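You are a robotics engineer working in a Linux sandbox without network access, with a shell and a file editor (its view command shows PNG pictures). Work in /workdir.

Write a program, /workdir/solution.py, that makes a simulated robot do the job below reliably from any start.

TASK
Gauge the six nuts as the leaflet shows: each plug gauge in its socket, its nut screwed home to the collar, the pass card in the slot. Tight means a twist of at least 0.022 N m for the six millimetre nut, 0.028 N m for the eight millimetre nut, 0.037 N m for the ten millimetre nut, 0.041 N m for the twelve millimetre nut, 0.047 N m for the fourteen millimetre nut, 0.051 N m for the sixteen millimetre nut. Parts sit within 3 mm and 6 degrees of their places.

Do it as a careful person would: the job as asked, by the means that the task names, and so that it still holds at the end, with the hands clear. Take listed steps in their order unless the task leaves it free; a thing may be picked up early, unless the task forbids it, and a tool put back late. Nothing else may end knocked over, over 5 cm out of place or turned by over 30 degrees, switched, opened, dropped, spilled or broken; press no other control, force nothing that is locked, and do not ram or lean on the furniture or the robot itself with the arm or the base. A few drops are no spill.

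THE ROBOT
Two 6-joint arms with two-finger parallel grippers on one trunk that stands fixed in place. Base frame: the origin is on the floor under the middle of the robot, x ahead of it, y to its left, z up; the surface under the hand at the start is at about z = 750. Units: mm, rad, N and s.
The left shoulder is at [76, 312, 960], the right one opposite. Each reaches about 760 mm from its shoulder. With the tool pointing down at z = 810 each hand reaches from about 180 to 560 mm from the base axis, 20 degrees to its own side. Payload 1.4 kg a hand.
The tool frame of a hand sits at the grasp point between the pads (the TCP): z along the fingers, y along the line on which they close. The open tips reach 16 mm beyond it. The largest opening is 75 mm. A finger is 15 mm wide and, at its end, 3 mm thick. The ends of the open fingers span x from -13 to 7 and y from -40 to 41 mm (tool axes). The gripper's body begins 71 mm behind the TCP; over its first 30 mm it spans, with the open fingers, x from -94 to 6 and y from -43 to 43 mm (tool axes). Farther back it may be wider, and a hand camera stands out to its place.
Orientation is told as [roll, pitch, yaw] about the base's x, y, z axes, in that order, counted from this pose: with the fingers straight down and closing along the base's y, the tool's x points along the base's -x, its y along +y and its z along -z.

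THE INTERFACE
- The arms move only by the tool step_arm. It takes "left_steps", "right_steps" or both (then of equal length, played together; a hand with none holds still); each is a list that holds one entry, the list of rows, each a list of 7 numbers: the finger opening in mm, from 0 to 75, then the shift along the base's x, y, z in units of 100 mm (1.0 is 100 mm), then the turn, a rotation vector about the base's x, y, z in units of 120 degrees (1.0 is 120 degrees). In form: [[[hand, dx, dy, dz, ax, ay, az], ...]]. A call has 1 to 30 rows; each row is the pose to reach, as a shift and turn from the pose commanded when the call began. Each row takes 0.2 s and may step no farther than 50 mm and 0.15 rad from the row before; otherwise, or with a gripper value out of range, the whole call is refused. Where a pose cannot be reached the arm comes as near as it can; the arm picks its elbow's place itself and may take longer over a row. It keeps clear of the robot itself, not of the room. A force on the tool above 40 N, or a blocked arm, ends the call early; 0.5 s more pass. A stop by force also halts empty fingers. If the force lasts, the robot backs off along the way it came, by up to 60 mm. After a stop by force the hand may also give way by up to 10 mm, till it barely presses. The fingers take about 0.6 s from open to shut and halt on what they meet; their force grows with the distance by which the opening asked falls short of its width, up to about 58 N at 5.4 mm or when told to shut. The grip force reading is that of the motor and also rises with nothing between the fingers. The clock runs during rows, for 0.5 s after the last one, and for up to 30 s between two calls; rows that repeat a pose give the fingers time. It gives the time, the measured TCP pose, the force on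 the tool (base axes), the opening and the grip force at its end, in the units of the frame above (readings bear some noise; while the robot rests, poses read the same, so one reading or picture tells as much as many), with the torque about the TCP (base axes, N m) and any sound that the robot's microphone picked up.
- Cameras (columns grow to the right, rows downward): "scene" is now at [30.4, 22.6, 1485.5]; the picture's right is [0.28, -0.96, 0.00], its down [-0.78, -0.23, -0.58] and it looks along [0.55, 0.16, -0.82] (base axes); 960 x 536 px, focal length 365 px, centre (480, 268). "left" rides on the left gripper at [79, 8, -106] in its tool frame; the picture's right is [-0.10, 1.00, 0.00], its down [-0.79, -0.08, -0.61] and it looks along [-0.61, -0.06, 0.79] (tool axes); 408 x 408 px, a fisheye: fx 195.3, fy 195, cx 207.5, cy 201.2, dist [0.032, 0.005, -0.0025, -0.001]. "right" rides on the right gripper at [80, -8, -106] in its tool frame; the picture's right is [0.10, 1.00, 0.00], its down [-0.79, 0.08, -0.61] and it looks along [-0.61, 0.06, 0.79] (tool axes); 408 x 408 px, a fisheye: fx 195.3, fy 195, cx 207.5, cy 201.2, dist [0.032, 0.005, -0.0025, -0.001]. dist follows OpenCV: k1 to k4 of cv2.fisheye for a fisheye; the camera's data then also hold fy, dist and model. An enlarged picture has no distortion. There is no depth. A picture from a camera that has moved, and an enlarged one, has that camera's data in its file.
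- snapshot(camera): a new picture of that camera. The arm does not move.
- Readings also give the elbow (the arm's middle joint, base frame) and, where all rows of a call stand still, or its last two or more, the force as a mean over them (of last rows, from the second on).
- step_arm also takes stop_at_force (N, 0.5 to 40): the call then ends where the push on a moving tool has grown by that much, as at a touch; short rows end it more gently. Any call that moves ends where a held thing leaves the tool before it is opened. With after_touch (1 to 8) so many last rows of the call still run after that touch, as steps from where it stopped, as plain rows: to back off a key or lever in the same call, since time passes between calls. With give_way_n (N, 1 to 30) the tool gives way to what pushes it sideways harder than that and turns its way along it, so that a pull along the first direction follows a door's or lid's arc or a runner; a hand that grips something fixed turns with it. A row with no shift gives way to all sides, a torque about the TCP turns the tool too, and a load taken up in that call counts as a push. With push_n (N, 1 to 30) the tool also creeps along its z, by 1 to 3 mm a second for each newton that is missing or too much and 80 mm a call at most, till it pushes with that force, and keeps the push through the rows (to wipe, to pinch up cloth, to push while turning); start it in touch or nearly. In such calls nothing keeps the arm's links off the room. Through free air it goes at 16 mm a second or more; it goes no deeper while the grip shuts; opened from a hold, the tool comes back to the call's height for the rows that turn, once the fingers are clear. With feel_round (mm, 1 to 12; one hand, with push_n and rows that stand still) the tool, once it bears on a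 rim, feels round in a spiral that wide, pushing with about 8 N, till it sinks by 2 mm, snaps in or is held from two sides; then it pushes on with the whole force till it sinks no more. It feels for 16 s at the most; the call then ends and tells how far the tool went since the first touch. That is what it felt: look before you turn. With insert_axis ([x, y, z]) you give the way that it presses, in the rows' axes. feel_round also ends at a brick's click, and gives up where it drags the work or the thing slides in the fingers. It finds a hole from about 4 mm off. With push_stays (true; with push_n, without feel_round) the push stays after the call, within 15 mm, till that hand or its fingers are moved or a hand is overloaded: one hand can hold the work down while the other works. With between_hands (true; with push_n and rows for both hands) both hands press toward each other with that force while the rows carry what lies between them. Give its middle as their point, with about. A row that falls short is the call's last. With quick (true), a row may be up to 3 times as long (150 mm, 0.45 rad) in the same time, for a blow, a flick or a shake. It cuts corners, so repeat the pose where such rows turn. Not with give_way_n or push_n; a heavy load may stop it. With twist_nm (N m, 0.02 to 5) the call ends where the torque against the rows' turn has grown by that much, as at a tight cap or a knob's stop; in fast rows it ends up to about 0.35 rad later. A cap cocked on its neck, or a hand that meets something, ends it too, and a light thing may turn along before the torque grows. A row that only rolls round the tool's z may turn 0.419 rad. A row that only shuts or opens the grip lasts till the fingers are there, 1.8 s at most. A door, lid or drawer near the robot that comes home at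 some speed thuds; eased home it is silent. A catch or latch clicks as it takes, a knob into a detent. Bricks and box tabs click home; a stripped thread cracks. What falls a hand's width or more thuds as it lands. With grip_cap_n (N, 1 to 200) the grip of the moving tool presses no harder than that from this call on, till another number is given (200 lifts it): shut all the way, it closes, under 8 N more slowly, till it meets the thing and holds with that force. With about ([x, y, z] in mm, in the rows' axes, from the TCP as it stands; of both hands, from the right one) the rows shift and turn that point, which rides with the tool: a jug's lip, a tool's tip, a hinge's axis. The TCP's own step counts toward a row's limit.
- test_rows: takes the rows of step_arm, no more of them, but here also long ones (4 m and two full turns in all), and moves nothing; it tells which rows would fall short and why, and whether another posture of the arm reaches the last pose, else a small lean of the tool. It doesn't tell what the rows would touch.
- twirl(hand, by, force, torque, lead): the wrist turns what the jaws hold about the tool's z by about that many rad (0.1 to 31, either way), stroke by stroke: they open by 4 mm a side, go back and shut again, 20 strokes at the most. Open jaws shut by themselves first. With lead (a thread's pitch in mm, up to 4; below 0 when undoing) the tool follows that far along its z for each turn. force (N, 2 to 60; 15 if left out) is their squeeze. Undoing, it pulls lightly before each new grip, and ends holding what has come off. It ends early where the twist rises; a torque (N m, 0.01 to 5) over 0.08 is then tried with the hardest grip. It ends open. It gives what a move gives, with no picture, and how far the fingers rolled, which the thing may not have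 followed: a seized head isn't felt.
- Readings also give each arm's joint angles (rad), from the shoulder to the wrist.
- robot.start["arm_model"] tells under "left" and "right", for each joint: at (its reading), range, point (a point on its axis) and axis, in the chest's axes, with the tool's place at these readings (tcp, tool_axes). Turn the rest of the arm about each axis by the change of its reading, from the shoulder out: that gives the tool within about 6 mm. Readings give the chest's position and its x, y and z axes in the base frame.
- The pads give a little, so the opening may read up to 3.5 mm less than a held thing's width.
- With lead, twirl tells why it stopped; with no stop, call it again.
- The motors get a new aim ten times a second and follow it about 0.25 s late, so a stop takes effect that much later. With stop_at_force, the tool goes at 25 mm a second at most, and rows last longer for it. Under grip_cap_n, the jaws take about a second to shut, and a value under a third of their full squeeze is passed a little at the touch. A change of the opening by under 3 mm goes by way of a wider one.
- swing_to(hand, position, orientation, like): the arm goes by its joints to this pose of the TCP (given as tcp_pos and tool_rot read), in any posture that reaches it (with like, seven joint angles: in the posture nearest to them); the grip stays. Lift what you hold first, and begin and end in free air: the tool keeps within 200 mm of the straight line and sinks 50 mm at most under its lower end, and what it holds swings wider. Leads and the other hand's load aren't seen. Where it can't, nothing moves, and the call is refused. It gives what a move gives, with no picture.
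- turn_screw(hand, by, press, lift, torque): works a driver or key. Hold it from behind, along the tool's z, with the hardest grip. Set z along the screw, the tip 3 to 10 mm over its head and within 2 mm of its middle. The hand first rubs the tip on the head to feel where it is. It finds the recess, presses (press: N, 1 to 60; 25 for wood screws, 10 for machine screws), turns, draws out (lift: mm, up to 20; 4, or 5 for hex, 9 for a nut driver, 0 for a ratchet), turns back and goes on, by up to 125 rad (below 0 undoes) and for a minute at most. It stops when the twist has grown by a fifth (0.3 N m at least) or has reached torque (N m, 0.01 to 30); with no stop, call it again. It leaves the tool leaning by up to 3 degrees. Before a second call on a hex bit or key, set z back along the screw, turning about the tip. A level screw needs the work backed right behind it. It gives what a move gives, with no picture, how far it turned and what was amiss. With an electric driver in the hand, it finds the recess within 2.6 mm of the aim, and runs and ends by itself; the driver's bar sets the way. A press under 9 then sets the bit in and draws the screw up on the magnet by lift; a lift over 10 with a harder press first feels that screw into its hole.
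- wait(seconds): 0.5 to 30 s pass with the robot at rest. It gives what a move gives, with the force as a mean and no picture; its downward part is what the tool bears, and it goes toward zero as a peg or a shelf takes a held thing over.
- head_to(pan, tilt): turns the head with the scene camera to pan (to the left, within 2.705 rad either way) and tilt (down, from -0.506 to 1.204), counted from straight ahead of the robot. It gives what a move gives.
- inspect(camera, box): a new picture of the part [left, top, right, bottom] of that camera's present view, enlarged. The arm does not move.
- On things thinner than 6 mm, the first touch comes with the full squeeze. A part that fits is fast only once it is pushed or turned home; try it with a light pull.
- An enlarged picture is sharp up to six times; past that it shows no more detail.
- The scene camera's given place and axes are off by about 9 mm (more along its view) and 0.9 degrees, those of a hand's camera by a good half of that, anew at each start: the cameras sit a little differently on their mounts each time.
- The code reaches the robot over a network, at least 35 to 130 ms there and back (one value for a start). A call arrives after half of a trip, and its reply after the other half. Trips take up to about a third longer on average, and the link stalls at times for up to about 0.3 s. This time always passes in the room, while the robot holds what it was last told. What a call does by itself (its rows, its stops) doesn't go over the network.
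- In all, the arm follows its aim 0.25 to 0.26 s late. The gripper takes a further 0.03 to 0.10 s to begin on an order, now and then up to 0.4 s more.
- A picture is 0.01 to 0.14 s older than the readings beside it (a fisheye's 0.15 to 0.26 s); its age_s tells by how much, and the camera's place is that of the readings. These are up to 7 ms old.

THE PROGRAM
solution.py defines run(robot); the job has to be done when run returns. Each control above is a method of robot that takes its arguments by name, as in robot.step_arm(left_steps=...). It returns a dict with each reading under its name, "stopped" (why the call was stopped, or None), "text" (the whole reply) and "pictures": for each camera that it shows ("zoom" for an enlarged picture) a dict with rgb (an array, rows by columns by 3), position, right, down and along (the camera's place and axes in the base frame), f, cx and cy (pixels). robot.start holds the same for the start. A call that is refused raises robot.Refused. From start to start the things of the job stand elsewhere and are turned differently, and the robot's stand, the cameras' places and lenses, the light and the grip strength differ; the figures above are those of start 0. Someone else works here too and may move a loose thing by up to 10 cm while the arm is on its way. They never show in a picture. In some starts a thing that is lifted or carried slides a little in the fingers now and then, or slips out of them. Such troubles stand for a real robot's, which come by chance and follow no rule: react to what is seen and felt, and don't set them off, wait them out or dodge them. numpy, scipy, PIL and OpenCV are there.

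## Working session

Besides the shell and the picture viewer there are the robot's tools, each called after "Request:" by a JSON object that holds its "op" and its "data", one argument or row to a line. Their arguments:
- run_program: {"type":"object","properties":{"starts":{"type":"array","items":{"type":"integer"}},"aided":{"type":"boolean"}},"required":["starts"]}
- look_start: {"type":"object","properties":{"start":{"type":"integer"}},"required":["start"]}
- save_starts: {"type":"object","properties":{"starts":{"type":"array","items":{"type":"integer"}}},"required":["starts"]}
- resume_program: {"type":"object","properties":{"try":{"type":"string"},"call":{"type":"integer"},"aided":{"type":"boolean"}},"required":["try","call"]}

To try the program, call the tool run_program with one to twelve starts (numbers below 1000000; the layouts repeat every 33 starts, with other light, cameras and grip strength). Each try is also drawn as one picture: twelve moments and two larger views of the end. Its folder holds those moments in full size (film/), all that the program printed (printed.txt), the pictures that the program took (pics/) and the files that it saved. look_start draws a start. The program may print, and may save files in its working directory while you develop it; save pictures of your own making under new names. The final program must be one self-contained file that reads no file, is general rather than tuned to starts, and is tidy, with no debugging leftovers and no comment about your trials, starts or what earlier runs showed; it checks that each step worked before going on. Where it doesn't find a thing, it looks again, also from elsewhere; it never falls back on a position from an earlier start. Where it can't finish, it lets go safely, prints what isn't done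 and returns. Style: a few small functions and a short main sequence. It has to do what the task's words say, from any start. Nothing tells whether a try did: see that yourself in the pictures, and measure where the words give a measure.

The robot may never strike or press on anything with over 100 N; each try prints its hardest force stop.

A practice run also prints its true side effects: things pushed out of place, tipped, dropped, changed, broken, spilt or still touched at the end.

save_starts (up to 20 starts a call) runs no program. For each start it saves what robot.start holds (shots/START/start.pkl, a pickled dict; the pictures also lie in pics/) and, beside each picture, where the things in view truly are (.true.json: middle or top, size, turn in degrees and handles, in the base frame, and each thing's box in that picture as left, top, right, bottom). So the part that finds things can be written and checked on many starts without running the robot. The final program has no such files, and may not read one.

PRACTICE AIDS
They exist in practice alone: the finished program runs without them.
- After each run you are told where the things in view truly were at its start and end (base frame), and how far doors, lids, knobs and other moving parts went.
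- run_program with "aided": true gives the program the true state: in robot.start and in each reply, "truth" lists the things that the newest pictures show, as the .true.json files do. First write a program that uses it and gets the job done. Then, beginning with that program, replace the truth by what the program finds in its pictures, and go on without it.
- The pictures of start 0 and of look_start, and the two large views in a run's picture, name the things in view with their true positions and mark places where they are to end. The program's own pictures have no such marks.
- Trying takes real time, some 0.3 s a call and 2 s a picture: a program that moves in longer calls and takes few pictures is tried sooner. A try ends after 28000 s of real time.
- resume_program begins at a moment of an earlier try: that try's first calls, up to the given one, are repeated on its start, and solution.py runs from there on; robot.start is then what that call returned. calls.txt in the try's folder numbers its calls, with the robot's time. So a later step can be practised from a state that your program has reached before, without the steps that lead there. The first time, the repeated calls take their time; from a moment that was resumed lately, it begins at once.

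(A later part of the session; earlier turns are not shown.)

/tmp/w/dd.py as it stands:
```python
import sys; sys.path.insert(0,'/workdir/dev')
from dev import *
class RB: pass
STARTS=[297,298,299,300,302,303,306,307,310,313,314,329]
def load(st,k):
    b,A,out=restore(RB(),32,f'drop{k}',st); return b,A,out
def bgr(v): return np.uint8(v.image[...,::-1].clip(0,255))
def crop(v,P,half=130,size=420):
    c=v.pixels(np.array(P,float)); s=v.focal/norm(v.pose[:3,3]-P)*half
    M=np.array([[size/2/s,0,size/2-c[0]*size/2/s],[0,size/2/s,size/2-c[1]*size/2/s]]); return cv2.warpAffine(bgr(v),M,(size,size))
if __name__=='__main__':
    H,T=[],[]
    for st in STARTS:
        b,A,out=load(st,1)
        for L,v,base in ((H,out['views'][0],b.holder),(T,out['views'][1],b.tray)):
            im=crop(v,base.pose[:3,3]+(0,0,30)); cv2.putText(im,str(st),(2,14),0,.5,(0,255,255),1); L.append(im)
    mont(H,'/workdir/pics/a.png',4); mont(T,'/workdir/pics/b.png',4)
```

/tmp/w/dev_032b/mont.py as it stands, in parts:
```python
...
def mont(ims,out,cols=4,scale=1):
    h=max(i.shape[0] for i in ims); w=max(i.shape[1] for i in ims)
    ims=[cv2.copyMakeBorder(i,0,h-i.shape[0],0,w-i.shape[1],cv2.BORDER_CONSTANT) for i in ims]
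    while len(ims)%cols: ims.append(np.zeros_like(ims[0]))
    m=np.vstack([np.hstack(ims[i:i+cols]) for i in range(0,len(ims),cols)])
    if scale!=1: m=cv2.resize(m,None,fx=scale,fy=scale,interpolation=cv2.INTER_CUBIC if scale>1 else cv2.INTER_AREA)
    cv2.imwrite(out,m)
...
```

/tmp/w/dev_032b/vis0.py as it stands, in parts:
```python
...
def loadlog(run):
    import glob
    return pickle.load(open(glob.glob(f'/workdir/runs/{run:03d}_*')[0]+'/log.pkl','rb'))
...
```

```bash
cd /workdir; cp dev/core.py solution.py; grep -h CENTRE runs/036_*/dbg.txt | cut -c1-260; sed -n '/PLAN M6 nut/,/^230 /p' runs/036_start333/dbg.txt | grep -v "review\|settle" | head -70 | cut -c1-200
```

```text
332 CENTRE M6 nut l true -8 est -4.6 view 58 nut-gauge -13 nuterr -0.4 | true -8 est -6.7 view 30 nut-gauge -13 nuterr -0.7 | true 0 est 0.5 view 30 nut-gauge -14 nuterr 0.6
536 CENTRE M10 nut l true -5 est -4.7 view 8 nut-gauge 29 nuterr -0.4 | true -5 est -4.6 view 30 nut-gauge 29 nuterr 0.0 | true -1 est -0.6 view 31 nut-gauge 29 nuterr -0.2
585 CENTRE M6 nut l true -7 est -5.8 view 11 nut-gauge -14 nuterr -0.2 | true -7 est -6.4 view 30 nut-gauge -14 nuterr 0.2 | true 0 est -0.5 view 30 nut-gauge -14 nuterr -0.3
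635 CENTRE M10 nut r true -3 est -2.9 view 7 nut-gauge 28 nuterr 0.0 | true -3 est -3.3 view 30 nut-gauge 28 nuterr 0.5 | true -1 est -0.6 view 30 nut-gauge 29 nuterr -0.4
697 CENTRE M6 nut l true -27 est 4.3 view 58 nut-gauge -14 nuterr -0.3 | true -27 est -17.0 view 31 nut-gauge -14 nuterr 0.2 | true 0 est 1.7 view 30 nut-gauge -8 nuterr 0.6
747 CENTRE M10 nut r true -6 est -5.6 view 14 nut-gauge 29 nuterr -0.8 | true -6 est -5.9 view 30 nut-gauge 29 nuterr 0.8 | true -1 est -0.9 view 30 nut-gauge 29 nuterr -0.6
813 CENTRE M6 nut l true -7 est -3.7 view 0 nut-gauge -14 nuterr -0.1 | true -7 est -6.3 view 31 nut-gauge -14 nuterr -0.6 | true -1 est -0.6 view 31 nut-gauge -14 nuterr -0.1
399 CENTRE M6 nut l true -11 est -9.1 view 59 nut-gauge -30 nuterr -0.8 | true -11 est -9.7 view 31 nut-gauge -30 nuterr 1.3 | true 0 est 0.5 view 29 nut-gauge -30 nuterr 0.1
585 CENTRE M10 nut r true -2 est -0.5 view 4 nut-gauge 15 nuterr -0.1 | true -2 est -1.8 view 31 nut-gauge 15 nuterr 0.9
649 CENTRE M6 nut l true -8 est -6.2 view 45 nut-gauge -30 nuterr 0.9 | true -8 est -6.6 view 30 nut-gauge -30 nuterr 2.7 | true -1 est -0.3 view 29 nut-gauge 29 nuterr -0.4
699 CENTRE M10 nut r true -5 est -3.4 view 2 nut-gauge 15 nuterr -0.9 | true -5 est -5.0 view 30 nut-gauge 15 nuterr 1.0 | true -1 est -0.8 view 30 nut-gauge 16 nuterr 0.2
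764 CENTRE M6 nut l true -8 est -6.2 view 44 nut-gauge -30 nuterr 0.7 | true -8 est -6.5 view 31 nut-gauge -30 nuterr 2.6 | true -2 est -1.1 view 28 nut-gauge -30 nuterr 1.5
803 CENTRE M10 nut r true -2 est -0.3 view 3 nut-gauge 16 nuterr -0.9 | true -2 est -2.0 view 30 nut-gauge 16 nuterr 0.1
873 CENTRE M6 nut l true -7 est -6.5 view 43 nut-gauge 29 nuterr 1.1 | true -7 est -6.7 view 30 nut-gauge 29 nuterr 3.6 | true -1 est -0.4 view 29 nut-gauge -30 nuterr 1.4
338 CENTRE M6 nut r true -8 est -8.0 view 49 nut-gauge -29 nuterr 0.7 | true -8 est -7.1 view 30 nut-gauge -29 nuterr 0.4 | true 0 est 0.2 view 30 nut-gauge -29 nuterr -0.3
527 CENTRE M10 nut r true 0 est -1.2 view 2 nut-gauge 16 nuterr -0.8 | true 0 est 0.1 view 31 nut-gauge 16 nuterr 0.2
607 CENTRE M6 nut r true -7 est -7.2 view 50 nut-gauge -29 nuterr -0.1 | true -7 est -6.7 view 30 nut-gauge -29 nuterr 1.4 | true 0 est 0.1 view 30 nut-gauge -29 nuterr 0.0
646 CENTRE M10 nut r true 0 est -1.1 view 54 nut-gauge 16 nuterr -1.0 | true 0 est -0.5 view 29 nut-gauge 16 nuterr -0.3
706 CENTRE M6 nut r true -8 est -7.4 view 4 nut-gauge -29 nuterr -1.1 | true -8 est -7.3 view 30 nut-gauge -29 nuterr 0.6 | true -1 est -1.2 view 31 nut-gauge -29 nuterr -0.5
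758 CENTRE M10 nut r true -5 est -5.9 view 57 nut-gauge 16 nuterr -0.2 | true -5 est -4.5 view 30 nut-gauge 16 nuterr 0.4 | true 0 est -0.4 view 30 nut-gauge 16 nuterr -0.4
823 CENTRE M6 nut r true -7 est -7.9 view 48 nut-gauge -29 nuterr -0.3 | true -7 est -7.0 view 31 nut-gauge -29 nuterr 0.6 | true 0 est 0.3 view 30 nut-gauge -29 nuterr -0.8
335 CENTRE M6 nut l true -7 est -6.4 view 12 nut-gauge -14 nuterr 0.2 | true -7 est -6.3 view 31 nut-gauge -14 nuterr 0.1 | true -1 est 0.3 view 29 nut-gauge -14 nuterr 0.5
536 CENTRE M10 nut r true -5 est -5.0 view 13 nut-gauge -30 nuterr -0.6 | true -5 est -5.4 view 30 nut-gauge -30 nuterr 0.5 | true 0 est -0.3 view 30 nut-gauge -29 nuterr -0.5
584 CENTRE M6 nut l true -6 est -5.3 view 9 nut-gauge -14 nuterr 0.7 | true -6 est -5.6 view 30 nut-gauge -14 nuterr -0.4 | true 0 est -0.3 view 30 nut-gauge -14 nuterr -0.1
638 CENTRE M10 nut r true -6 est -5.3 view 18 nut-gauge -29 nuterr -1.7 | true -6 est -5.4 view 30 nut-gauge -29 nuterr 0.3 | true -2 est -1.6 view 30 nut-gauge -29 nuterr -0.5
696 CENTRE M6 nut l true 6 est 5.9 view 12 nut-gauge -14 nuterr 0.7 | true 6 est 6.2 view 29 nut-gauge -14 nuterr 0.6 | true 1 est 1.0 view 30 nut-gauge -14 nuterr 0.3
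747 CENTRE M10 nut r true -6 est -5.5 view 14 nut-gauge -29 nuterr -0.8 | true -6 est -5.6 view 30 nut-gauge -29 nuterr 0.4 | true -1 est -0.6 view 30 nut-gauge -29 nuterr -0.3
813 CENTRE M6 nut l true -7 est -5.7 view 12 nut-gauge -14 nuterr 0.8 | true -7 est -5.7 view 30 nut-gauge -14 nuterr 0.4 | true -1 est -0.3 view 30 nut-gauge -14 nuterr 0.2
335 CENTRE M6 nut r true -6 est -4.6 view 2 nut-gauge -29 nuterr -0.5 | true -6 est -5.6 view 30 nut-gauge -29 nuterr 0.1 | true -1 est -0.6 view 31 nut-gauge -29 nuterr -0.8
531 CENTRE M10 nut r true 0 est -3.1 view 0 nut-gauge 15 nuterr -0.7 | true 0 est -0.4 view 31 nut-gauge 15 nuterr 0.1
584 CENTRE M6 nut r true -7 est -5.6 view 59 nut-gauge -30 nuterr 0.2 | true -7 est -7.2 view 30 nut-gauge -30 nuterr 0.5 | true 0 est -0.8 view 30 nut-gauge -30 nuterr -0.5
630 CENTRE M10 nut r true -6 est -4.4 view 60 nut-gauge 15 nuterr -0.2 | true -6 est -5.5 view 31 nut-gauge 15 nuterr 0.5 | true 0 est 0.3 view 30 nut-gauge 15 nuterr 0.4
679 CENTRE M6 nut r true -7 est -4.9 view 0 nut-gauge -30 nuterr 0.3 | true -7 est -6.5 view 30 nut-gauge -30 nuterr 0.6 | true -1 est -1.1 view 30 nut-gauge -29 nuterr -1.0
725 CENTRE M10 nut r true -5 est -3.3 view 0 nut-gauge 16 nuterr -0.9 | true -5 est -4.2 view 31 nut-gauge 16 nuterr -0.1 | true 0 est -0.3 view 30 nut-gauge 15 nuterr 0.1
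775 CENTRE M6 nut r true -7 est -5.5 view 0 nut-gauge -30 nuterr 0.2 | true -7 est -6.7 view 29 nut-gauge -30 nuterr 0.8 | true -1 est -0.7 view 30 nut-gauge -29 nuterr -0.7
339 CENTRE M6 nut r true 0 est -1.7 view 0 nut-gauge -29 nuterr -0.6 | true 0 est 0.0 view 30 nut-gauge -29 nuterr -0.7
548 CENTRE M10 nut r true -6 est -5.4 view 14 nut-gauge -30 nuterr -0.8 | true -6 est -5.7 view 30 nut-gauge -30 nuterr 1.7 | true 0 est -0.3 view 30 nut-gauge 29 nuterr 0.1
600 CENTRE M6 nut r true -8 est -6.7 view 60 nut-gauge -30 nuterr 0.2 | true -8 est -7.4 view 30 nut-gauge -30 nuterr 0.2 | true 0 est -0.7 view 30 nut-gauge -30 nuterr -0.6
640 CENTRE M10 nut r true -1 est -0.4 view 14 nut-gauge 29 nuterr 0.6 | true -1 est -0.8 view 30 nut-gauge 29 nuterr 0.6
696 CENTRE M6 nut r true -7 est -5.9 view 59 nut-gauge -30 nuterr -0.1 | true -7 est -7.2 view 29 nut-gauge -30 nuterr -0.4 | true -2 est -1.9 view 30 nut-gauge -29 nuterr -0.4
751 CENTRE M10 nut r true -4 est -4.3 view 18 nut-gauge 29 nuterr -1.2 | true -4 est -4.0 view 31 nut-gauge 29 nuterr 1.8 | true -2 est -1.7 view 30 nut-gauge 29 nuterr 0.9
799 CENTRE M6 nut r true -7 est -6.0 view 59 nut-gauge -30 nuterr 0.4 | true -7 est -6.7 view 29 nut-gauge -30 nuterr 0.5 | true 0 est -0.6 view 29 nut-gauge -30 nuterr -0.4
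358 CENTRE M6 nut l true 0 est 0.8 view 46 nut-gauge -27 nuterr 1.9 | true 0 est 0.5 view 30 nut-gauge -27 nuterr 1.0
553 CENTRE M10 nut r true -1 est 1.9 view 59 nut-gauge 16 nuterr 0.4 | true -1 est -0.5 view 31 nut-gauge 16 nuterr 1.6
604 CENTRE M6 nut l true -8 est -5.9 view 56 nut-gauge -27 nuterr 0.6 | true -8 est -6.7 view 30 nut-gauge -27 nuterr 3.1 | true -1 est -0.2 view 30 nut-gauge -27 nuterr 1.1
657 CENTRE M10 nut r true -4 est -3.6 view 53 nut-gauge 16 nuterr 0.8 | true -4 est -3.2 view 30 nut-gauge 16 nuterr 1.2 | true -1 est -0.2 view 29 nut-gauge 16 nuterr 1.2
791 CENTRE M6 nut l true -8 est -5.3 view 57 nut-gauge -27 nuterr 0.7 | true -8 est -6.9 view 30 nut-gauge -27 nuterr 3.3 | true -1 est -1.0 view 29 nut-gauge -28 nuterr 1.7
844 CENTRE M10 nut r true -4 est -3.7 view 53 nut-gauge 15 nuterr 0.7 | true -4 est -4.1 view 30 nut-gauge 15 nuterr 1.5 | true -1 est -0.9 view 29 nut-gauge 16 nuterr 0.9
900 CENTRE M6 nut l true -7 est -6.2 view 56 nut-gauge -28 nuterr 1.2 | true -7 est -6.2 view 30 nut-gauge -28 nuterr 3.7 | true 0 est 0.1 view 31 nut-gauge -28 nuterr 1.6
345 CENTRE M6 nut l true -7 est -5.9 view 43 nut-gauge -29 nuterr 0.8 | true -7 est -6.6 view 30 nut-gauge -29 nuterr 3.6 | true 0 est 0.6 view 29 nut-gauge -28 nuterr -0.3
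533 CENTRE M10 nut r true -3 est -2.5 view 0 nut-gauge 17 nuterr -1.0 | true -3 est -2.5 view 31 nut-gauge 17 nuterr 0.1 | true -1 est -0.7 view 30 nut-gauge 17 nuterr 0.1
590 CENTRE M6 nut l true -1 est -0.6 view 56 nut-gauge -28 nuterr 0.2 | true -1 est 0.3 view 30 nut-gauge -28 nuterr 0.3
641 CENTRE M10 nut r true -5 est -2.6 view 54 nut-gauge 16 nuterr -0.5 | true -5 est -4.8 view 30 nut-gauge 16 nuterr 0.4 | true -1 est -0.5 view 30 nut-gauge 17 nuterr -0.3
702 CENTRE M6 nut l true -7 est -6.0 view 42 nut-gauge -29 nuterr 0.8 | true -7 est -6.0 view 31 nut-gauge -29 nuterr 3.1 | true -1 est -0.1 view 29 nut-gauge -28 nuterr -0.1
780 CENTRE M10 nut r true -5 est -5.1 view 48 nut-gauge 16 nuterr 0.3 | true -5 est -4.8 view 31 nut-gauge 16 nuterr 0.5 | true 0 est -0.3 view 29 nut-gauge 16 nuterr 0.1
842 CENTRE M6 nut l true -7 est -6.0 view 41 nut-gauge -29 nuterr 1.0 | true -7 est -6.7 view 30 nut-gauge -29 nuterr 3.1 | true 0 est 0.5 view 29 nut-gauge -29 nuterr 0.5
319 CENTRE M6 nut l true -2 est -1.1 view 55 nut-gauge -16 nuterr 0.8 | true -2 est -0.9 view 31 nut-gauge -16 nuterr 0.2
533 CENTRE M10 nut l true -4 est -3.8 view 19 nut-gauge -18 nuterr 0.4 | true -4 est -4.0 view 30 nut-gauge -18 nuterr 0.3 | true -1 est -0.5 view 30 nut-gauge -17 nuterr 0.3
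591 CENTRE M6 nut l true -6 est -5.9 view 7 nut-gauge -16 nuterr -0.3 | true -6 est -5.6 view 31 nut-gauge -16 nuterr -0.0 | true -1 est -0.5 view 30 nut-gauge -16 nuterr 0.5
638 CENTRE M10 nut l true -6 est -5.6 view 8 nut-gauge -17 nuterr -0.1 | true -6 est -5.2 view 31 nut-gauge -17 nuterr -0.2 | true -1 est -0.6 view 30 nut-gauge -17 nuterr -0.0
690 CENTRE M6 nut l true -7 est -5.1 view 53 nut-gauge -16 nuterr 1.0 | true -7 est -6.0 view 31 nut-gauge -16 nuterr -0.9 | true -1 est -0.1 view 30 nut-gauge -16 nuterr 0.9
730 CENTRE M10 nut l true 1 est 1.2 view 20 nut-gauge -17 nuterr -0.2 | true 1 est 1.0 view 29 nut-gauge -17 nuterr -0.0
782 CENTRE M6 nut l true -7 est -5.3 view 54 nut-gauge -17 nuterr 1.7 | true -7 est -6.7 view 30 nut-gauge -17 nuterr 0.1 | true 1 est 1.5 view 30 nut-gauge -16 nuterr 0.3
332 CENTRE M6 nut r true -7 est -6.7 view 2 nut-gauge -30 nuterr -1.2 | true -7 est -6.2 view 30 nut-gauge -30 nuterr -0.8 | true 0 est -0.4 view 30 nut-gauge -30 nuterr -1.3
516 CENTRE M10 nut r true 0 est 1.6 view 6 nut-gauge 16 nuterr -1.0 | true 0 est 0.5 view 31 nut-gauge 16 nuterr -0.3
571 CENTRE M6 nut r true -12 est -12.5 view 60 nut-gauge -30 nuterr -2.7 | true -7 est -7.3 view 29 nut-gauge -30 nuterr -1.2 | true 0 est -0.2 view 30 nut-gauge -30 nuterr -1.0
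621 CENTRE M10 nut r true -5 est -3.7 view 57 nut-gauge 16 nuterr -0.4 | true -5 est -4.5 view 30 nut-gauge 16 nuterr -0.4 | true 0 est -0.3 view 28 nut-gauge 15 nuterr 0.2
680 CENTRE M6 nut r true -6 est -4.6 view 60 nut-gauge -30 nuterr -1.0 | true -6 est -5.5 view 29 nut-gauge -30 nuterr -0.8 | true 0 est 0.0 view 30 nut-gauge -30 nuterr -0.8
727 CENTRE M10 nut r true -6 est -4.4 view 2 nut-gauge 16 nuterr -1.1 | true -6 est -5.8 view 30 nut-gauge 16 nuterr -0.2 | true 0 est 0.0 view 30 nut-gauge 16 nuterr -0.4
782 CENTRE M6 nut r true -7 est -4.7 view 0 nut-gauge -30 nuterr -0.9 | true -7 est -6.5 view 29 nut-gauge -30 nuterr -0.3 | true -2 est -2.0 view 30 nut-gauge -30 nuterr -0.9
341 CENTRE M6 nut l true -7 est -4.3 view 60 nut-gauge -15 nuterr 0.9 | true -7 est -6.1 view 31 nut-gauge -15 nuterr 0.5 | true 0 est 0.4 view 31 nut-gauge -15 nuterr 0.7
556 CENTRE M10 nut l true -5 est -4.8 view 59 nut-gauge 28 nuterr 0.3 | true -5 est -4.9 view 31 nut-gauge 28 nuterr 0.9 | true -1 est -0.6 view 30 nut-gauge 28 nuterr 1.7
623 CENTRE M6 nut l true -7 est -4.5 view 1 nut-gauge -15 nuterr 0.7 | true -7 est -6.1 view 31 nut-gauge -15 nuterr 0.6 | true 0 est 1.2 view 30 nut-gauge -15 nuterr 1.2
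682 CENTRE M10 nut l true -5 est -4.4 view 60 nut-gauge 28 nuterr 0.4 | true -5 est -4.8 view 31 nut-gauge 28 nuterr 0.9 | true -1 est -1.0 view 29 nut-gauge 28 nuterr 1.5
742 CENTRE M6 nut l true -7 est -6.1 view 1 nut-gauge -15 nuterr 0.4 | true -7 est -6.9 view 30 nut-gauge -15 nuterr -0.6 | true 1 est 1.1 view 29 nut-gauge -15 nuterr 0.2
781 CENTRE M10 nut l true -1 est -0.7 view 9 nut-gauge 29 nuterr 0.0 | true -1 est -0.4 view 31 nut-gauge 29 nuterr 0.8
850 CENTRE M6 nut l true -7 est -7.1 view 1 nut-gauge -15 nuterr 0.4 | true -7 est -7.0 view 30 nut-gauge -15 nuterr -0.4 | true -1 est -0.6 view 30 nut-gauge -14 nuterr -0.3
334 CENTRE M6 nut l true -8 est -3.9 view 59 nut-gauge -15 nuterr 0.4 | true -8 est -6.4 view 31 nut-gauge -15 nuterr 1.2 | true -1 est 0.1 view 31 nut-gauge -15 nuterr 0.9
538 CENTRE M10 nut l true -6 est -5.2 view 26 nut-gauge -15 nuterr 1.2 | true -6 est -5.4 view 30 nut-gauge -15 nuterr 1.0 | true 0 est 0.5 view 30 nut-gauge -15 nuterr 0.7
603 CENTRE M6 nut l true -7 est -6.2 view 13 nut-gauge -15 nuterr -1.7 | true -7 est -5.6 view 30 nut-gauge -15 nuterr 0.6 | true -3 est -1.4 view 31 nut-gauge -15 nuterr 1.2
651 CENTRE M10 nut l true -5 est -4.3 view 21 nut-gauge -15 nuterr 1.4 | true -5 est -4.4 view 30 nut-gauge -15 nuterr 1.2 | true 0 est 0.6 view 31 nut-gauge -15 nuterr 0.8
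709 CENTRE M6 nut l true -2 est -1.0 view 56 nut-gauge -15 nuterr 0.6 | true -2 est -1.3 view 30 nut-gauge -15 nuterr 1.2
759 CENTRE M10 nut l true -5 est -4.6 view 28 nut-gauge -15 nuterr -0.5 | true -5 est -4.6 view 30 nut-gauge -15 nuterr 0.7 | true -1 est -0.7 view 30 nut-gauge -15 nuterr 0.7
808 CENTRE M6 nut l true -7 est -7.2 view 7 nut-gauge -16 nuterr 1.1 | true -7 est -7.1 view 30 nut-gauge -16 nuterr 0.9 | true -1 est -0.9 view 31 nut-gauge -15 nuterr 0.6
142 PLAN M6 nut right lean 20 h 21 calls 3 t 115.4 target up 1.0 down 0.94
147   sight r tray [-1.9 2.4 1.5 -0.1 0.3 0.3] q0.98 n249
147     refit M6 nut q0.55 [-0.3 -0.2 0.0 0.0 0.0 1.2] at [325.5 -440.5 762.0] true [318.0, -448.0, 762.0] yaw -78.0 tilt 0
152   sight r tray [0.6 -0.5 -0.4 -0.2 -0.1 0.1] q0.92 n121
152     refit M6 nut q0.49 [-0.1 -0.1 0.0 0.0 0.0 0.7] at [325.3 -440.6 762.0] true [318.0, -448.0, 762.0] yaw -78.0 tilt 0
152 Mishap: the M6 nut is not where it was
152 WITHDRAW [('white plu', [416.0, -59.0, 795.0], -90.0, 0), ('yellow pl', [413.0, 99.0, 794.0], -77.0, 0), ('red plug ', [416.0, -170.0, 796.0], -92.0, 0), ('green plu', [507.0, 179.0, 795.0], -77.0
154   grip (30.4,) gap 30.4 [0.3 1.0 -0.2 0.0 0.0 0.0]
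159   rise 40 [0.1 -0.2 -0.5 0.1 -0.0 0.0] gap 30.4
165 PLAN M6 nut right lean 20 h 21 calls 1 t 215.1 target up 1.0 down 0.94
169   sight r tray [-0.6 0.7 0.1 0.1 0.1 -0.1] q0.97 n252
169     refit M6 nut q0.50 [-0.4 0.0 0.0 0.0 0.0 1.7] at [325.4 -440.3 762.0] true [318.0, -448.0, 762.0] yaw -78.0 tilt 0
174   sight r tray [0.7 -0.6 0.0 -0.1 -0.1 0.1] q0.94 n113
174     refit M6 nut q0.48 [-0.1 -0.2 0.0 0.0 0.0 0.6] at [325.4 -440.4 762.0] true [318.0, -448.0, 762.0] yaw -78.0 tilt 0
174 Mishap: the M6 nut is not where it was
174 WITHDRAW [('white plu', [416.0, -59.0, 795.0], -90.0, 0), ('yellow pl', [413.0, 99.0, 794.0], -77.0, 0), ('red plug ', [416.0, -170.0, 796.0], -92.0, 0), ('green plu', [507.0, 179.0, 795.0], -77.0
176   grip (30.1,) gap 30.1 [-0.1 0.6 0.0 0.2 -0.0 0.1]
181   rise 40 [-0.2 -0.2 0.8 0.1 0.1 -0.2] gap 30.1
187 PLAN M6 nut right lean 20 h 21 calls 1 t 247.1 target up 1.0 down 0.94
191   sight r tray [-1.9 -0.0 0.2 0.2 0.2 -0.1] q0.97 n250
191     refit M6 nut q0.57 [-0.4 0.1 0.0 0.0 0.0 1.9] at [326.5 -441.9 762.0] true [318.0, -448.0, 762.0] yaw -78.0 tilt 0
196   sight r tray [0.2 -1.1 0.6 -0.0 -0.1 0.2] q0.94 n121
196     refit M6 nut q0.47 [0.0 -0.2 0.0 0.0 0.0 1.3] at [326.4 -442.0 762.0] true [318.0, -448.0, 762.0] yaw -78.0 tilt 0
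196 Mishap: the M6 nut is not where it was
196 WITHDRAW [('white plu', [416.0, -59.0, 795.0], -90.0, 0), ('yellow pl', [413.0, 99.0, 794.0], -77.0, 0), ('red plug ', [416.0, -170.0, 796.0], -92.0, 0), ('green plu', [507.0, 179.0, 795.0], -77.0
198   grip (29.8,) gap 29.8 [-0.0 0.0 0.0 -0.0 -0.0 0.1]
203   rise 40 [0.2 0.2 -0.6 0.2 0.1 -0.1] gap 29.8
209 PLAN M6 nut right lean 20 h 21 calls 1 t 279.1 target up 1.0 down 0.94
213   sight r tray [-0.4 0.2 -0.4 0.0 0.0 -0.0] q0.98 n251
213     refit M6 nut q0.57 [-0.3 -0.0 0.0 0.0 0.0 1.6] at [326.5 -442.0 762.0] true [318.0, -448.0, 762.0] yaw -78.0 tilt 0
218   sight r tray [0.4 -0.3 0.3 -0.1 -0.1 0.1] q0.96 n120
218     refit M6 nut q0.58 [0.1 -0.1 0.0 0.0 0.0 1.3] at [326.5 -442.1 762.0] true [318.0, -448.0, 762.0] yaw -78.0 tilt 0
221   grip (0, 25) gap 9.1 [-1.0 0.4 -1.6 0.4 0.4 0.4]
225   rise 35 [-1.2 0.7 -1.6 0.0 -0.1 0.1] gap 9.1
229     refit M6 nut q0.80 [0.2 0.2 0.5 -0.0 -0.1 -0.0] at [421.6 -49.1 907.4] true [414.0, -57.0, 907.0] yaw -2.0 tilt 1
229   sight r fixture [-1.8 1.4 0.3 0.3 0.1 -0.2] q0.86 n292
234     refit M6 nut q0.91 [0.1 0.3 0.3 -0.0 -0.2 -0.0] at [421.6 -50.6 852.5] true [415.0, -58.0, 852.0] yaw -1.0 tilt 1
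234   sight r fixture [0.1 -0.1 -0.2 0.0 0.0 -0.0] q0.83 n340
234     refit M6 gauge q0.87 [-0.0 0.0 -0.1 -0.4 0.3 -1.2] at [423.0 -51.1 794.1] true [416.0, -59.0, 795.0] yaw -90.0 tilt 0
244   lower 9 [0.5 1.0 2.6 0.4 -0.4 -0.1] lag [-0.8 -0.1 -15.4]
249   rise 6 [0.0 -0.1 -1.1 -0.1 0.1 0.0] gap 9.1
252     refit M6 nut q0.89 [0.9 -0.4 -0.9 0.0 3.3 0.1] at [425.8 -51.4 843.7] true [418.0, -60.0, 844.0] yaw -60.0 tilt 2
252   sight r fixture [1.5 1.2 0.2 0.0 -0.2 0.3] q0.80 n366
252     refit M6 gauge q0.59 [0.1 -0.1 -0.9 0.6 0.1 -0.1] at [422.9 -51.6 793.2] true [417.0, -60.0, 799.0] yaw -91.0 tilt 2
252     refit M6 gauge q0.71 [0.2 0.1 0.1 0.2 0.8 -0.1] at [423.6 -51.5 798.4] true [417.0, -60.0, 799.0] yaw -91.0 tilt 2
255   lower 3 [-1.3 0.8 -0.6 0.1 -0.3 0.2] lag [0.6 0.8 -4.7]
255   IS_CAUGHT 1.0
257   grip (20,) gap 20.1 [-0.2 -0.1 -0.2 0.0 0.0 -0.1]
260   sight r fixture [-0.0 -0.1 -0.2 -0.1 0.0 0.0] q0.78 n347
260     refit M6 gauge q0.81 [0.1 -0.1 -0.2 0.4 0.1 -0.0] at [422.9 -51.4 794.0] true [416.0, -60.0, 795.0] yaw -90.0 tilt 0
260     refit M6 gauge q0.83 [0.1 -0.1 -0.2 0.4 0.1 4.6] at [422.9 -51.5 794.0] true [416.0, -60.0, 795.0] yaw -90.0 tilt 0
260     refit M6 gauge q0.81 [0.0 -0.1 -0.2 0.4 0.1 -4.8] at [422.9 -51.4 794.0] true [416.0, -60.0, 795.0] yaw -90.0 tilt 0
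260     refit M6 nut q0.82 [0.0 -0.0 0.8 -0.0 0.0 1.1] at [423.0 -51.4 839.5] true [416.0, -60.0, 840.0] yaw -59.0 tilt 0
260   THREAD_LEFT 6.07
263   rise 25 [-0.4 0.2 -0.4 -0.0 0.2 0.0] gap 20.1
266 PLAN M6 nut left lean 24 h 15 calls 3 t 188.8 target up 1.0 down 0.91
271   sight l fixture [1.0 -0.2 -1.8 -0.1 0.4 0.2] q0.94 n642
271     refit M6 gauge q0.88 [-0.0 0.0 -0.0 0.2 -0.3 1.1] at [422.7 -51.5 794.0] true [416.0, -60.0, 795.0] yaw -90.0 tilt 0
271     refit M6 gauge q0.88 [-0.0 0.0 0.0 0.2 -0.2 5.3] at [422.7 -51.5 794.0] true [416.0, -60.0, 795.0] yaw -90.0 tilt 0
271     refit M6 gauge q0.92 [0.0 0.0 0.0 0.2 -0.3 -3.2] at [422.7 -51.5 794.0] true [416.0, -60.0, 795.0] yaw -90.0 tilt 0
271     refit M6 nut q0.81 [-0.0 0.0 -0.2 0.0 0.0 -1.5] at [422.6 -51.5 839.4] true [416.0, -60.0, 840.0] yaw -59.0 tilt 0
276   sight l fixture [-0.1 0.2 -0.1 0.1 0.1 -0.0] q0.90 n623
276     refit M6 gauge q0.92 [0.0 0.1 0.1 0.0 0.1 1.0] at [422.8 -51.5 794.0] true [416.0, -60.0, 795.0] yaw -90.0 tilt 0
276     refit M6 gauge q0.93 [0.0 0.1 0.0 -0.0 0.1 5.4] at [422.8 -51.4 794.0] true [416.0, -60.0, 795.0] yaw -90.0 tilt 0
276     refit M6 gauge q0.92 [0.1 0.1 0.0 0.0 0.1 -3.3] at [422.9 -51.5 794.0] true [416.0, -60.0, 795.0] yaw -90.0 tilt 0
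276     refit M6 nut q0.86 [0.0 0.1 -0.0 0.0 0.0 -0.0] at [422.7 -51.5 839.4] true [416.0, -60.0, 840.0] yaw -59.0 tilt 0
282   sight l fixture [-0.3 -0.3 -0.1 0.0 0.0 0.0] q0.93 n511
282     refit M6 gauge q0.87 [-0.0 0.0 -0.0 -0.2 -0.2 0.3] at [422.7 -51.2 794.0] true [416.0, -60.0, 795.0] yaw -90.0 tilt 0
282     refit M6 gauge q0.87 [-0.0 -0.0 -0.0 -0.2 -0.2 4.9] at [422.7 -51.2 794.0] true [416.0, -60.0, 795.0] yaw -90.0 tilt 0
282     refit M6 gauge q0.88 [0.1 0.1 -0.0 -0.2 -0.3 -3.9] at [422.8 -51.2 794.0] true [416.0, -60.0, 795.0] yaw -90.0 tilt 0
```

```bash
cd /workdir; sed -n '/^636 /,/^697 CENTRE/p' runs/036_start330/dbg.txt | grep -v "review\|settle\|sight" | awk '!/refit M6 gauge/ || (++c%3==0)' | cut -c1-200; echo; for s in 339 333; do echo == $s; grep -h "stroke 1\|CENTRE\|PLAN M" runs/036_start$s/dbg.txt | awk '/PLAN M6 nut/{p=1} /PLAN M10/{p=0} p' | cut -c1-180; done
```

```text
== 339
130 PLAN M6 nut right lean 44 h 21 calls 3 t 46.8 target up 1.0 down 0.72
189 PLAN M6 nut left lean 24 h 15 calls 3 t 172.6 target up 1.0 down 0.92
297   stroke 1 start [0.2 0.5 0.5 0.1 0.1 0.2] end [-0.4 -0.1 -1.5 0.4 0.3 0.3] [9.3, 9.3, 9.3, 9.3] [0.11, 0.04, 0.06, 0.09] False
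303   stroke 1 start [0.5 1.4 0.7 0.2 -0.1 0.2] end [0.1 -0.2 -2.1 0.3 -0.0 0.8] [9.6, 9.6, 9.6, 9.6] [0.06, 0.08, 0.09, 0.11] False
306   stroke 1 start [0.0 0.1 0.0 -0.1 0.1 0.1] end [0.6 -0.1 -0.3 -0.1 -0.1 1.1] [10.2] [0.15] True
313   stroke 1 start [0.5 2.0 0.1 0.1 -0.2 -0.2] end [1.7 -0.9 0.0 -0.2 -0.2 1.2] [10.2] [0.21] True
335 CENTRE M6 nut l true -7 est -6.4 view 12 nut-gauge -14 nuterr 0.2 | true -7 est -6.3 view 31 nut-gauge -14 nuterr 0.1 | true -1 est 0.3 view 29 nut-gauge -14 nuterr 0.5
542 PLAN M6 nut left lean 24 h 15 calls 3 t 551.6 target up 1.0 down 0.91
560   stroke 1 start [-0.1 0.6 -2.1 -0.1 0.1 0.2] end [0.1 -1.1 -3.0 -0.1 -0.1 1.2] [9.6, 10.2] [0.18, 0.21] True
568   stroke 1 start [2.2 1.9 0.0 -0.4 -0.4 0.4] end [1.5 -1.1 -1.1 -0.2 -0.5 1.1] [9.3, 9.9] [0.24, 0.09] True
584 CENTRE M6 nut l true -6 est -5.3 view 9 nut-gauge -14 nuterr 0.7 | true -6 est -5.6 view 30 nut-gauge -14 nuterr -0.4 | true 0 est -0.3 view 30 nut-gauge -14 nuterr -0.1
644 PLAN M6 nut left lean 24 h 15 calls 3 t 972.3 target up 1.0 down 0.91
667   stroke 1 start [0.1 -0.2 -5.5 0.3 0.5 -0.2] end [-1.1 0.6 -2.0 0.3 0.3 1.1] [9.3, 9.3, 9.6, 9.9] [0.08, 0.16, 0.18, 0.21] True
677   stroke 1 start [-0.4 1.5 -2.2 -0.2 0.5 -0.3] end [-0.4 0.6 1.8 0.5 0.2 1.1] [9.6, 9.6, 9.6, 10.2] [0.02, 0.15, 0.11, 0.19] True
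696 CENTRE M6 nut l true 6 est 5.9 view 12 nut-gauge -14 nuterr 0.7 | true 6 est 6.2 view 29 nut-gauge -14 nuterr 0.6 | true 1 est 1.0 view 30 nut-gauge -14 nuterr 0.3
753 PLAN M6 nut left lean 24 h 15 calls 3 t 1118.6 target up 1.0 down 0.91
775   stroke 1 start [-1.1 1.1 -5.9 0.1 0.7 -0.1] end [-1.8 1.1 -0.8 0.5 0.4 1.2] [9.6, 9.6, 9.6, 9.6] [0.0, 0.01, 0.08, 0.12] False
778   stroke 1 start [1.5 1.9 3.9 -0.2 -0.6 0.2] end [0.7 -1.4 0.1 -0.1 -0.1 1.0] [10.2] [0.19] True
788   stroke 1 start [-1.2 -0.3 -4.2 0.1 0.6 0.0] end [0.4 1.2 0.5 0.2 0.1 0.8] [9.6, 9.6, 9.6, 9.6] [0.01, 0.02, 0.1, 0.16] False
791   stroke 1 start [0.8 0.1 2.1 -0.1 -0.6 0.2] end [2.9 -0.6 1.7 -0.0 -0.4 1.0] [10.2] [0.17] True
813 CENTRE M6 nut l true -7 est -5.7 view 12 nut-gauge -14 nuterr 0.8 | true -7 est -5.7 view 30 nut-gauge -14 nuterr 0.4 | true -1 est -0.3 view 30 nut-gauge -14 nuterr 0.2
== 333
142 PLAN M6 nut right lean 20 h 21 calls 3 t 115.4 target up 1.0 down 0.94
165 PLAN M6 nut right lean 20 h 21 calls 1 t 215.1 target up 1.0 down 0.94
187 PLAN M6 nut right lean 20 h 21 calls 1 t 247.1 target up 1.0 down 0.94
209 PLAN M6 nut right lean 20 h 21 calls 1 t 279.1 target up 1.0 down 0.94
266 PLAN M6 nut left lean 24 h 15 calls 3 t 188.8 target up 1.0 down 0.91
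370   stroke 1 start [1.1 0.3 0.4 -0.2 -0.2 0.1] end [0.3 -1.3 -2.5 -0.1 0.1 0.7] [9.3, 9.3, 9.3, 9.3] [0.06, 0.1, 0.09, 0.17] False
374   stroke 1 start [0.6 1.2 0.3 -0.2 0.2 0.2] end [1.4 -1.8 -0.9 -0.0 -0.1 1.4] [9.8, 10.4] [0.22, 0.21] True
381   stroke 1 start [1.9 1.9 1.3 -0.2 0.0 0.2] end [1.5 -1.5 -0.0 0.1 -0.4 0.8] [10.6] [0.1] True
399 CENTRE M6 nut l true -11 est -9.1 view 59 nut-gauge -30 nuterr -0.8 | true -11 est -9.7 view 31 nut-gauge -30 nuterr 1.3 | true 0 est 0.5 view 29 nut-gauge -30 nuterr 0.1
590 PLAN M6 nut left lean 24 h 15 calls 2 t 637.6 target up 1.0 down 0.91
615   stroke 1 start [0.6 0.9 -1.9 0.2 0.4 0.0] end [-0.6 -0.1 -0.6 0.2 0.0 1.3] [9.1, 9.1, 9.1, 9.1] [0.07, 0.07, 0.09, 0.14] False
621   stroke 1 start [1.5 0.2 -0.4 -0.3 -0.1 -0.1] end [-1.7 -1.1 -0.4 0.2 0.2 0.6] [10.1, 10.4, 10.2, 9.6] [0.17, 0.22, 0.13, 0.11] False
624   stroke 1 start [2.4 1.1 1.3 -0.2 -0.3 0.2] end [0.4 -1.8 0.4 -0.2 -0.2 1.1] [9.9] [0.13] True
632   stroke 1 start [-0.3 0.5 -0.2 0.0 -0.1 0.2] end [1.4 -0.5 0.0 -0.1 0.1 1.2] [10.0, 10.4] [0.19, 0.2] True
649 CENTRE M6 nut l true -8 est -6.2 view 45 nut-gauge -30 nuterr 0.9 | true -8 est -6.6 view 30 nut-gauge -30 nuterr 2.7 | true -1 est -0.3 view 29 nut-gauge 29 nuterr -0.4
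704 PLAN M6 nut left lean 24 h 15 calls 2 t 1048.5 target up 1.0 down 0.91
730   stroke 1 start [0.7 1.4 -2.5 0.2 0.6 0.1] end [-0.3 0.3 -1.6 0.1 -0.3 1.0] [9.8, 9.8, 9.8, 9.8] [0.07, -0.02, 0.03, 0.11] False
736   stroke 1 start [2.6 0.7 1.6 -0.7 -0.2 0.1] end [0.8 -2.6 1.3 -0.3 -0.4 0.4] [10.2, 10.4, 10.1, 9.3] [0.19, 0.2, 0.06, 0.15] False
739   stroke 1 start [2.2 -1.2 2.4 -0.4 -0.2 -0.0] end [1.0 -2.4 0.5 -0.4 -0.4 1.3] [9.9] [0.24] True
747   stroke 1 start [1.3 1.0 -0.5 -0.1 0.2 0.5] end [1.4 -1.3 -0.7 -0.3 -0.3 1.4] [9.8, 10.4] [0.27, 0.24] True
764 CENTRE M6 nut l true -8 est -6.2 view 44 nut-gauge -30 nuterr 0.7 | true -8 est -6.5 view 31 nut-gauge -30 nuterr 2.6 | true -2 est -1.1 view 28 nut-gauge -30 nuterr 1.5
808 PLAN M6 nut left lean 24 h 15 calls 2 t 1202.2 target up 1.0 down 0.91
831   stroke 1 start [-0.5 0.5 -5.5 0.0 0.3 -0.3] end [-1.0 -0.3 0.7 0.3 0.2 1.0] [9.3, 9.3, 9.3, 9.3] [0.09, 0.1, 0.2, 0.09] False
837   stroke 1 start [1.7 -0.3 2.8 -0.4 -0.4 -0.1] end [0.6 -3.1 2.1 -0.6 -0.2 0.7] [10.7, 10.8, 9.0, 9.1] [0.07, 0.13, 0.05, 0.16] False
843   stroke 1 start [0.3 0.3 0.8 -0.1 -0.1 0.1] end [-0.6 0.7 0.2 0.2 0.3 0.8] [10.2, 10.4, 10.1, 9.7] [0.17, 0.16, 0.1, 0.06] False
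847   stroke 1 start [1.6 0.4 2.0 -0.4 -0.2 0.0] end [1.1 -1.6 -0.4 -0.3 0.1 1.2] [10.0, 10.4] [0.22, 0.23] True
855   stroke 1 start [1.7 0.2 1.3 -0.2 -0.1 0.2] end [-0.0 -1.0 -2.0 -0.0 0.2 1.3] [10.1, 10.4] [0.2, 0.2] True
873 CENTRE M6 nut l true -7 est -6.5 view 43 nut-gauge 29 nuterr 1.1 | true -7 est -6.7 view 30 nut-gauge 29 nuterr 3.6 | true -1 est -0.4 view 29 nut-gauge -30 nuterr 1.4
```

```bash
cd /workdir; ls runs/036_start333 | grep -v ck_ | head -20; cd /tmp/w; cat > y6.py <<'E'
from dd import *
log=loadlog(36,333); L=[]
for n in (146,147,151,152):
    p=log[n][2]['pictures']['zoom']; L.append(cv2.resize(p['rgb'][...,::-1],(560,560)))
mont(L,'/workdir/pics/a.png',2)
E
python3 y6.py; grep -n "def look_at(" -A24 /workdir/dev/core.py
```

```text
calls.txt
ck.txt
dbg.txt
film
film.png
log.pkl
pics
printed.txt
solution.py
1301:def look_at(arm, bench, part, from_aloft=False):
1302-    """See just where the part stands. Close to a fallen one, the camera may be too low to make out a base."""
1303-    base = bench.base_near(part.pose) if from_aloft or part not in bench.fallen else None
1304-    views, others = sight(arm, bench, base, apply(part.pose, (0, 0, .6 * part.length))), bench.things + arm.fingers
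1305-    if part in bench.fitted:
1306-        quality = refit_on_stud(views, bench, part, others)
1307-    elif part in bench.in_holder:
1308-        quality = refit(views, part, others, IN_HOLE)
1309-    elif part in bench.on_tray:
1310-        quality = refit(views, part, others, ON_TABLE, TURNED if from_aloft else None)
1311-    elif from_aloft:
1312-        quality = refit_fallen(views, bench.fallen[part], part, others, bench.bases)
1313-    else:
1314-        quality = refit(views, part, others, SHIFTED, SHIFTED)
1315-    if quality < .5:
1316-        raise (Blocked if part in bench.fallen else Trouble)(f"the {part.name} is not where it was")
1317-
1318-
1319-def hover(arm, bench, part, grip, opening):
1320-    """Look at the part from above its grip. Returns whether it stands as it was believed to."""
1321-    believed = part.pose
1322-    travel(arm, part.pose @ grip, opening)
1323-    look_at(arm, bench, part, from_aloft=True)
1324-    return apart(believed, part.pose, 30) < 5.5
1325-
```

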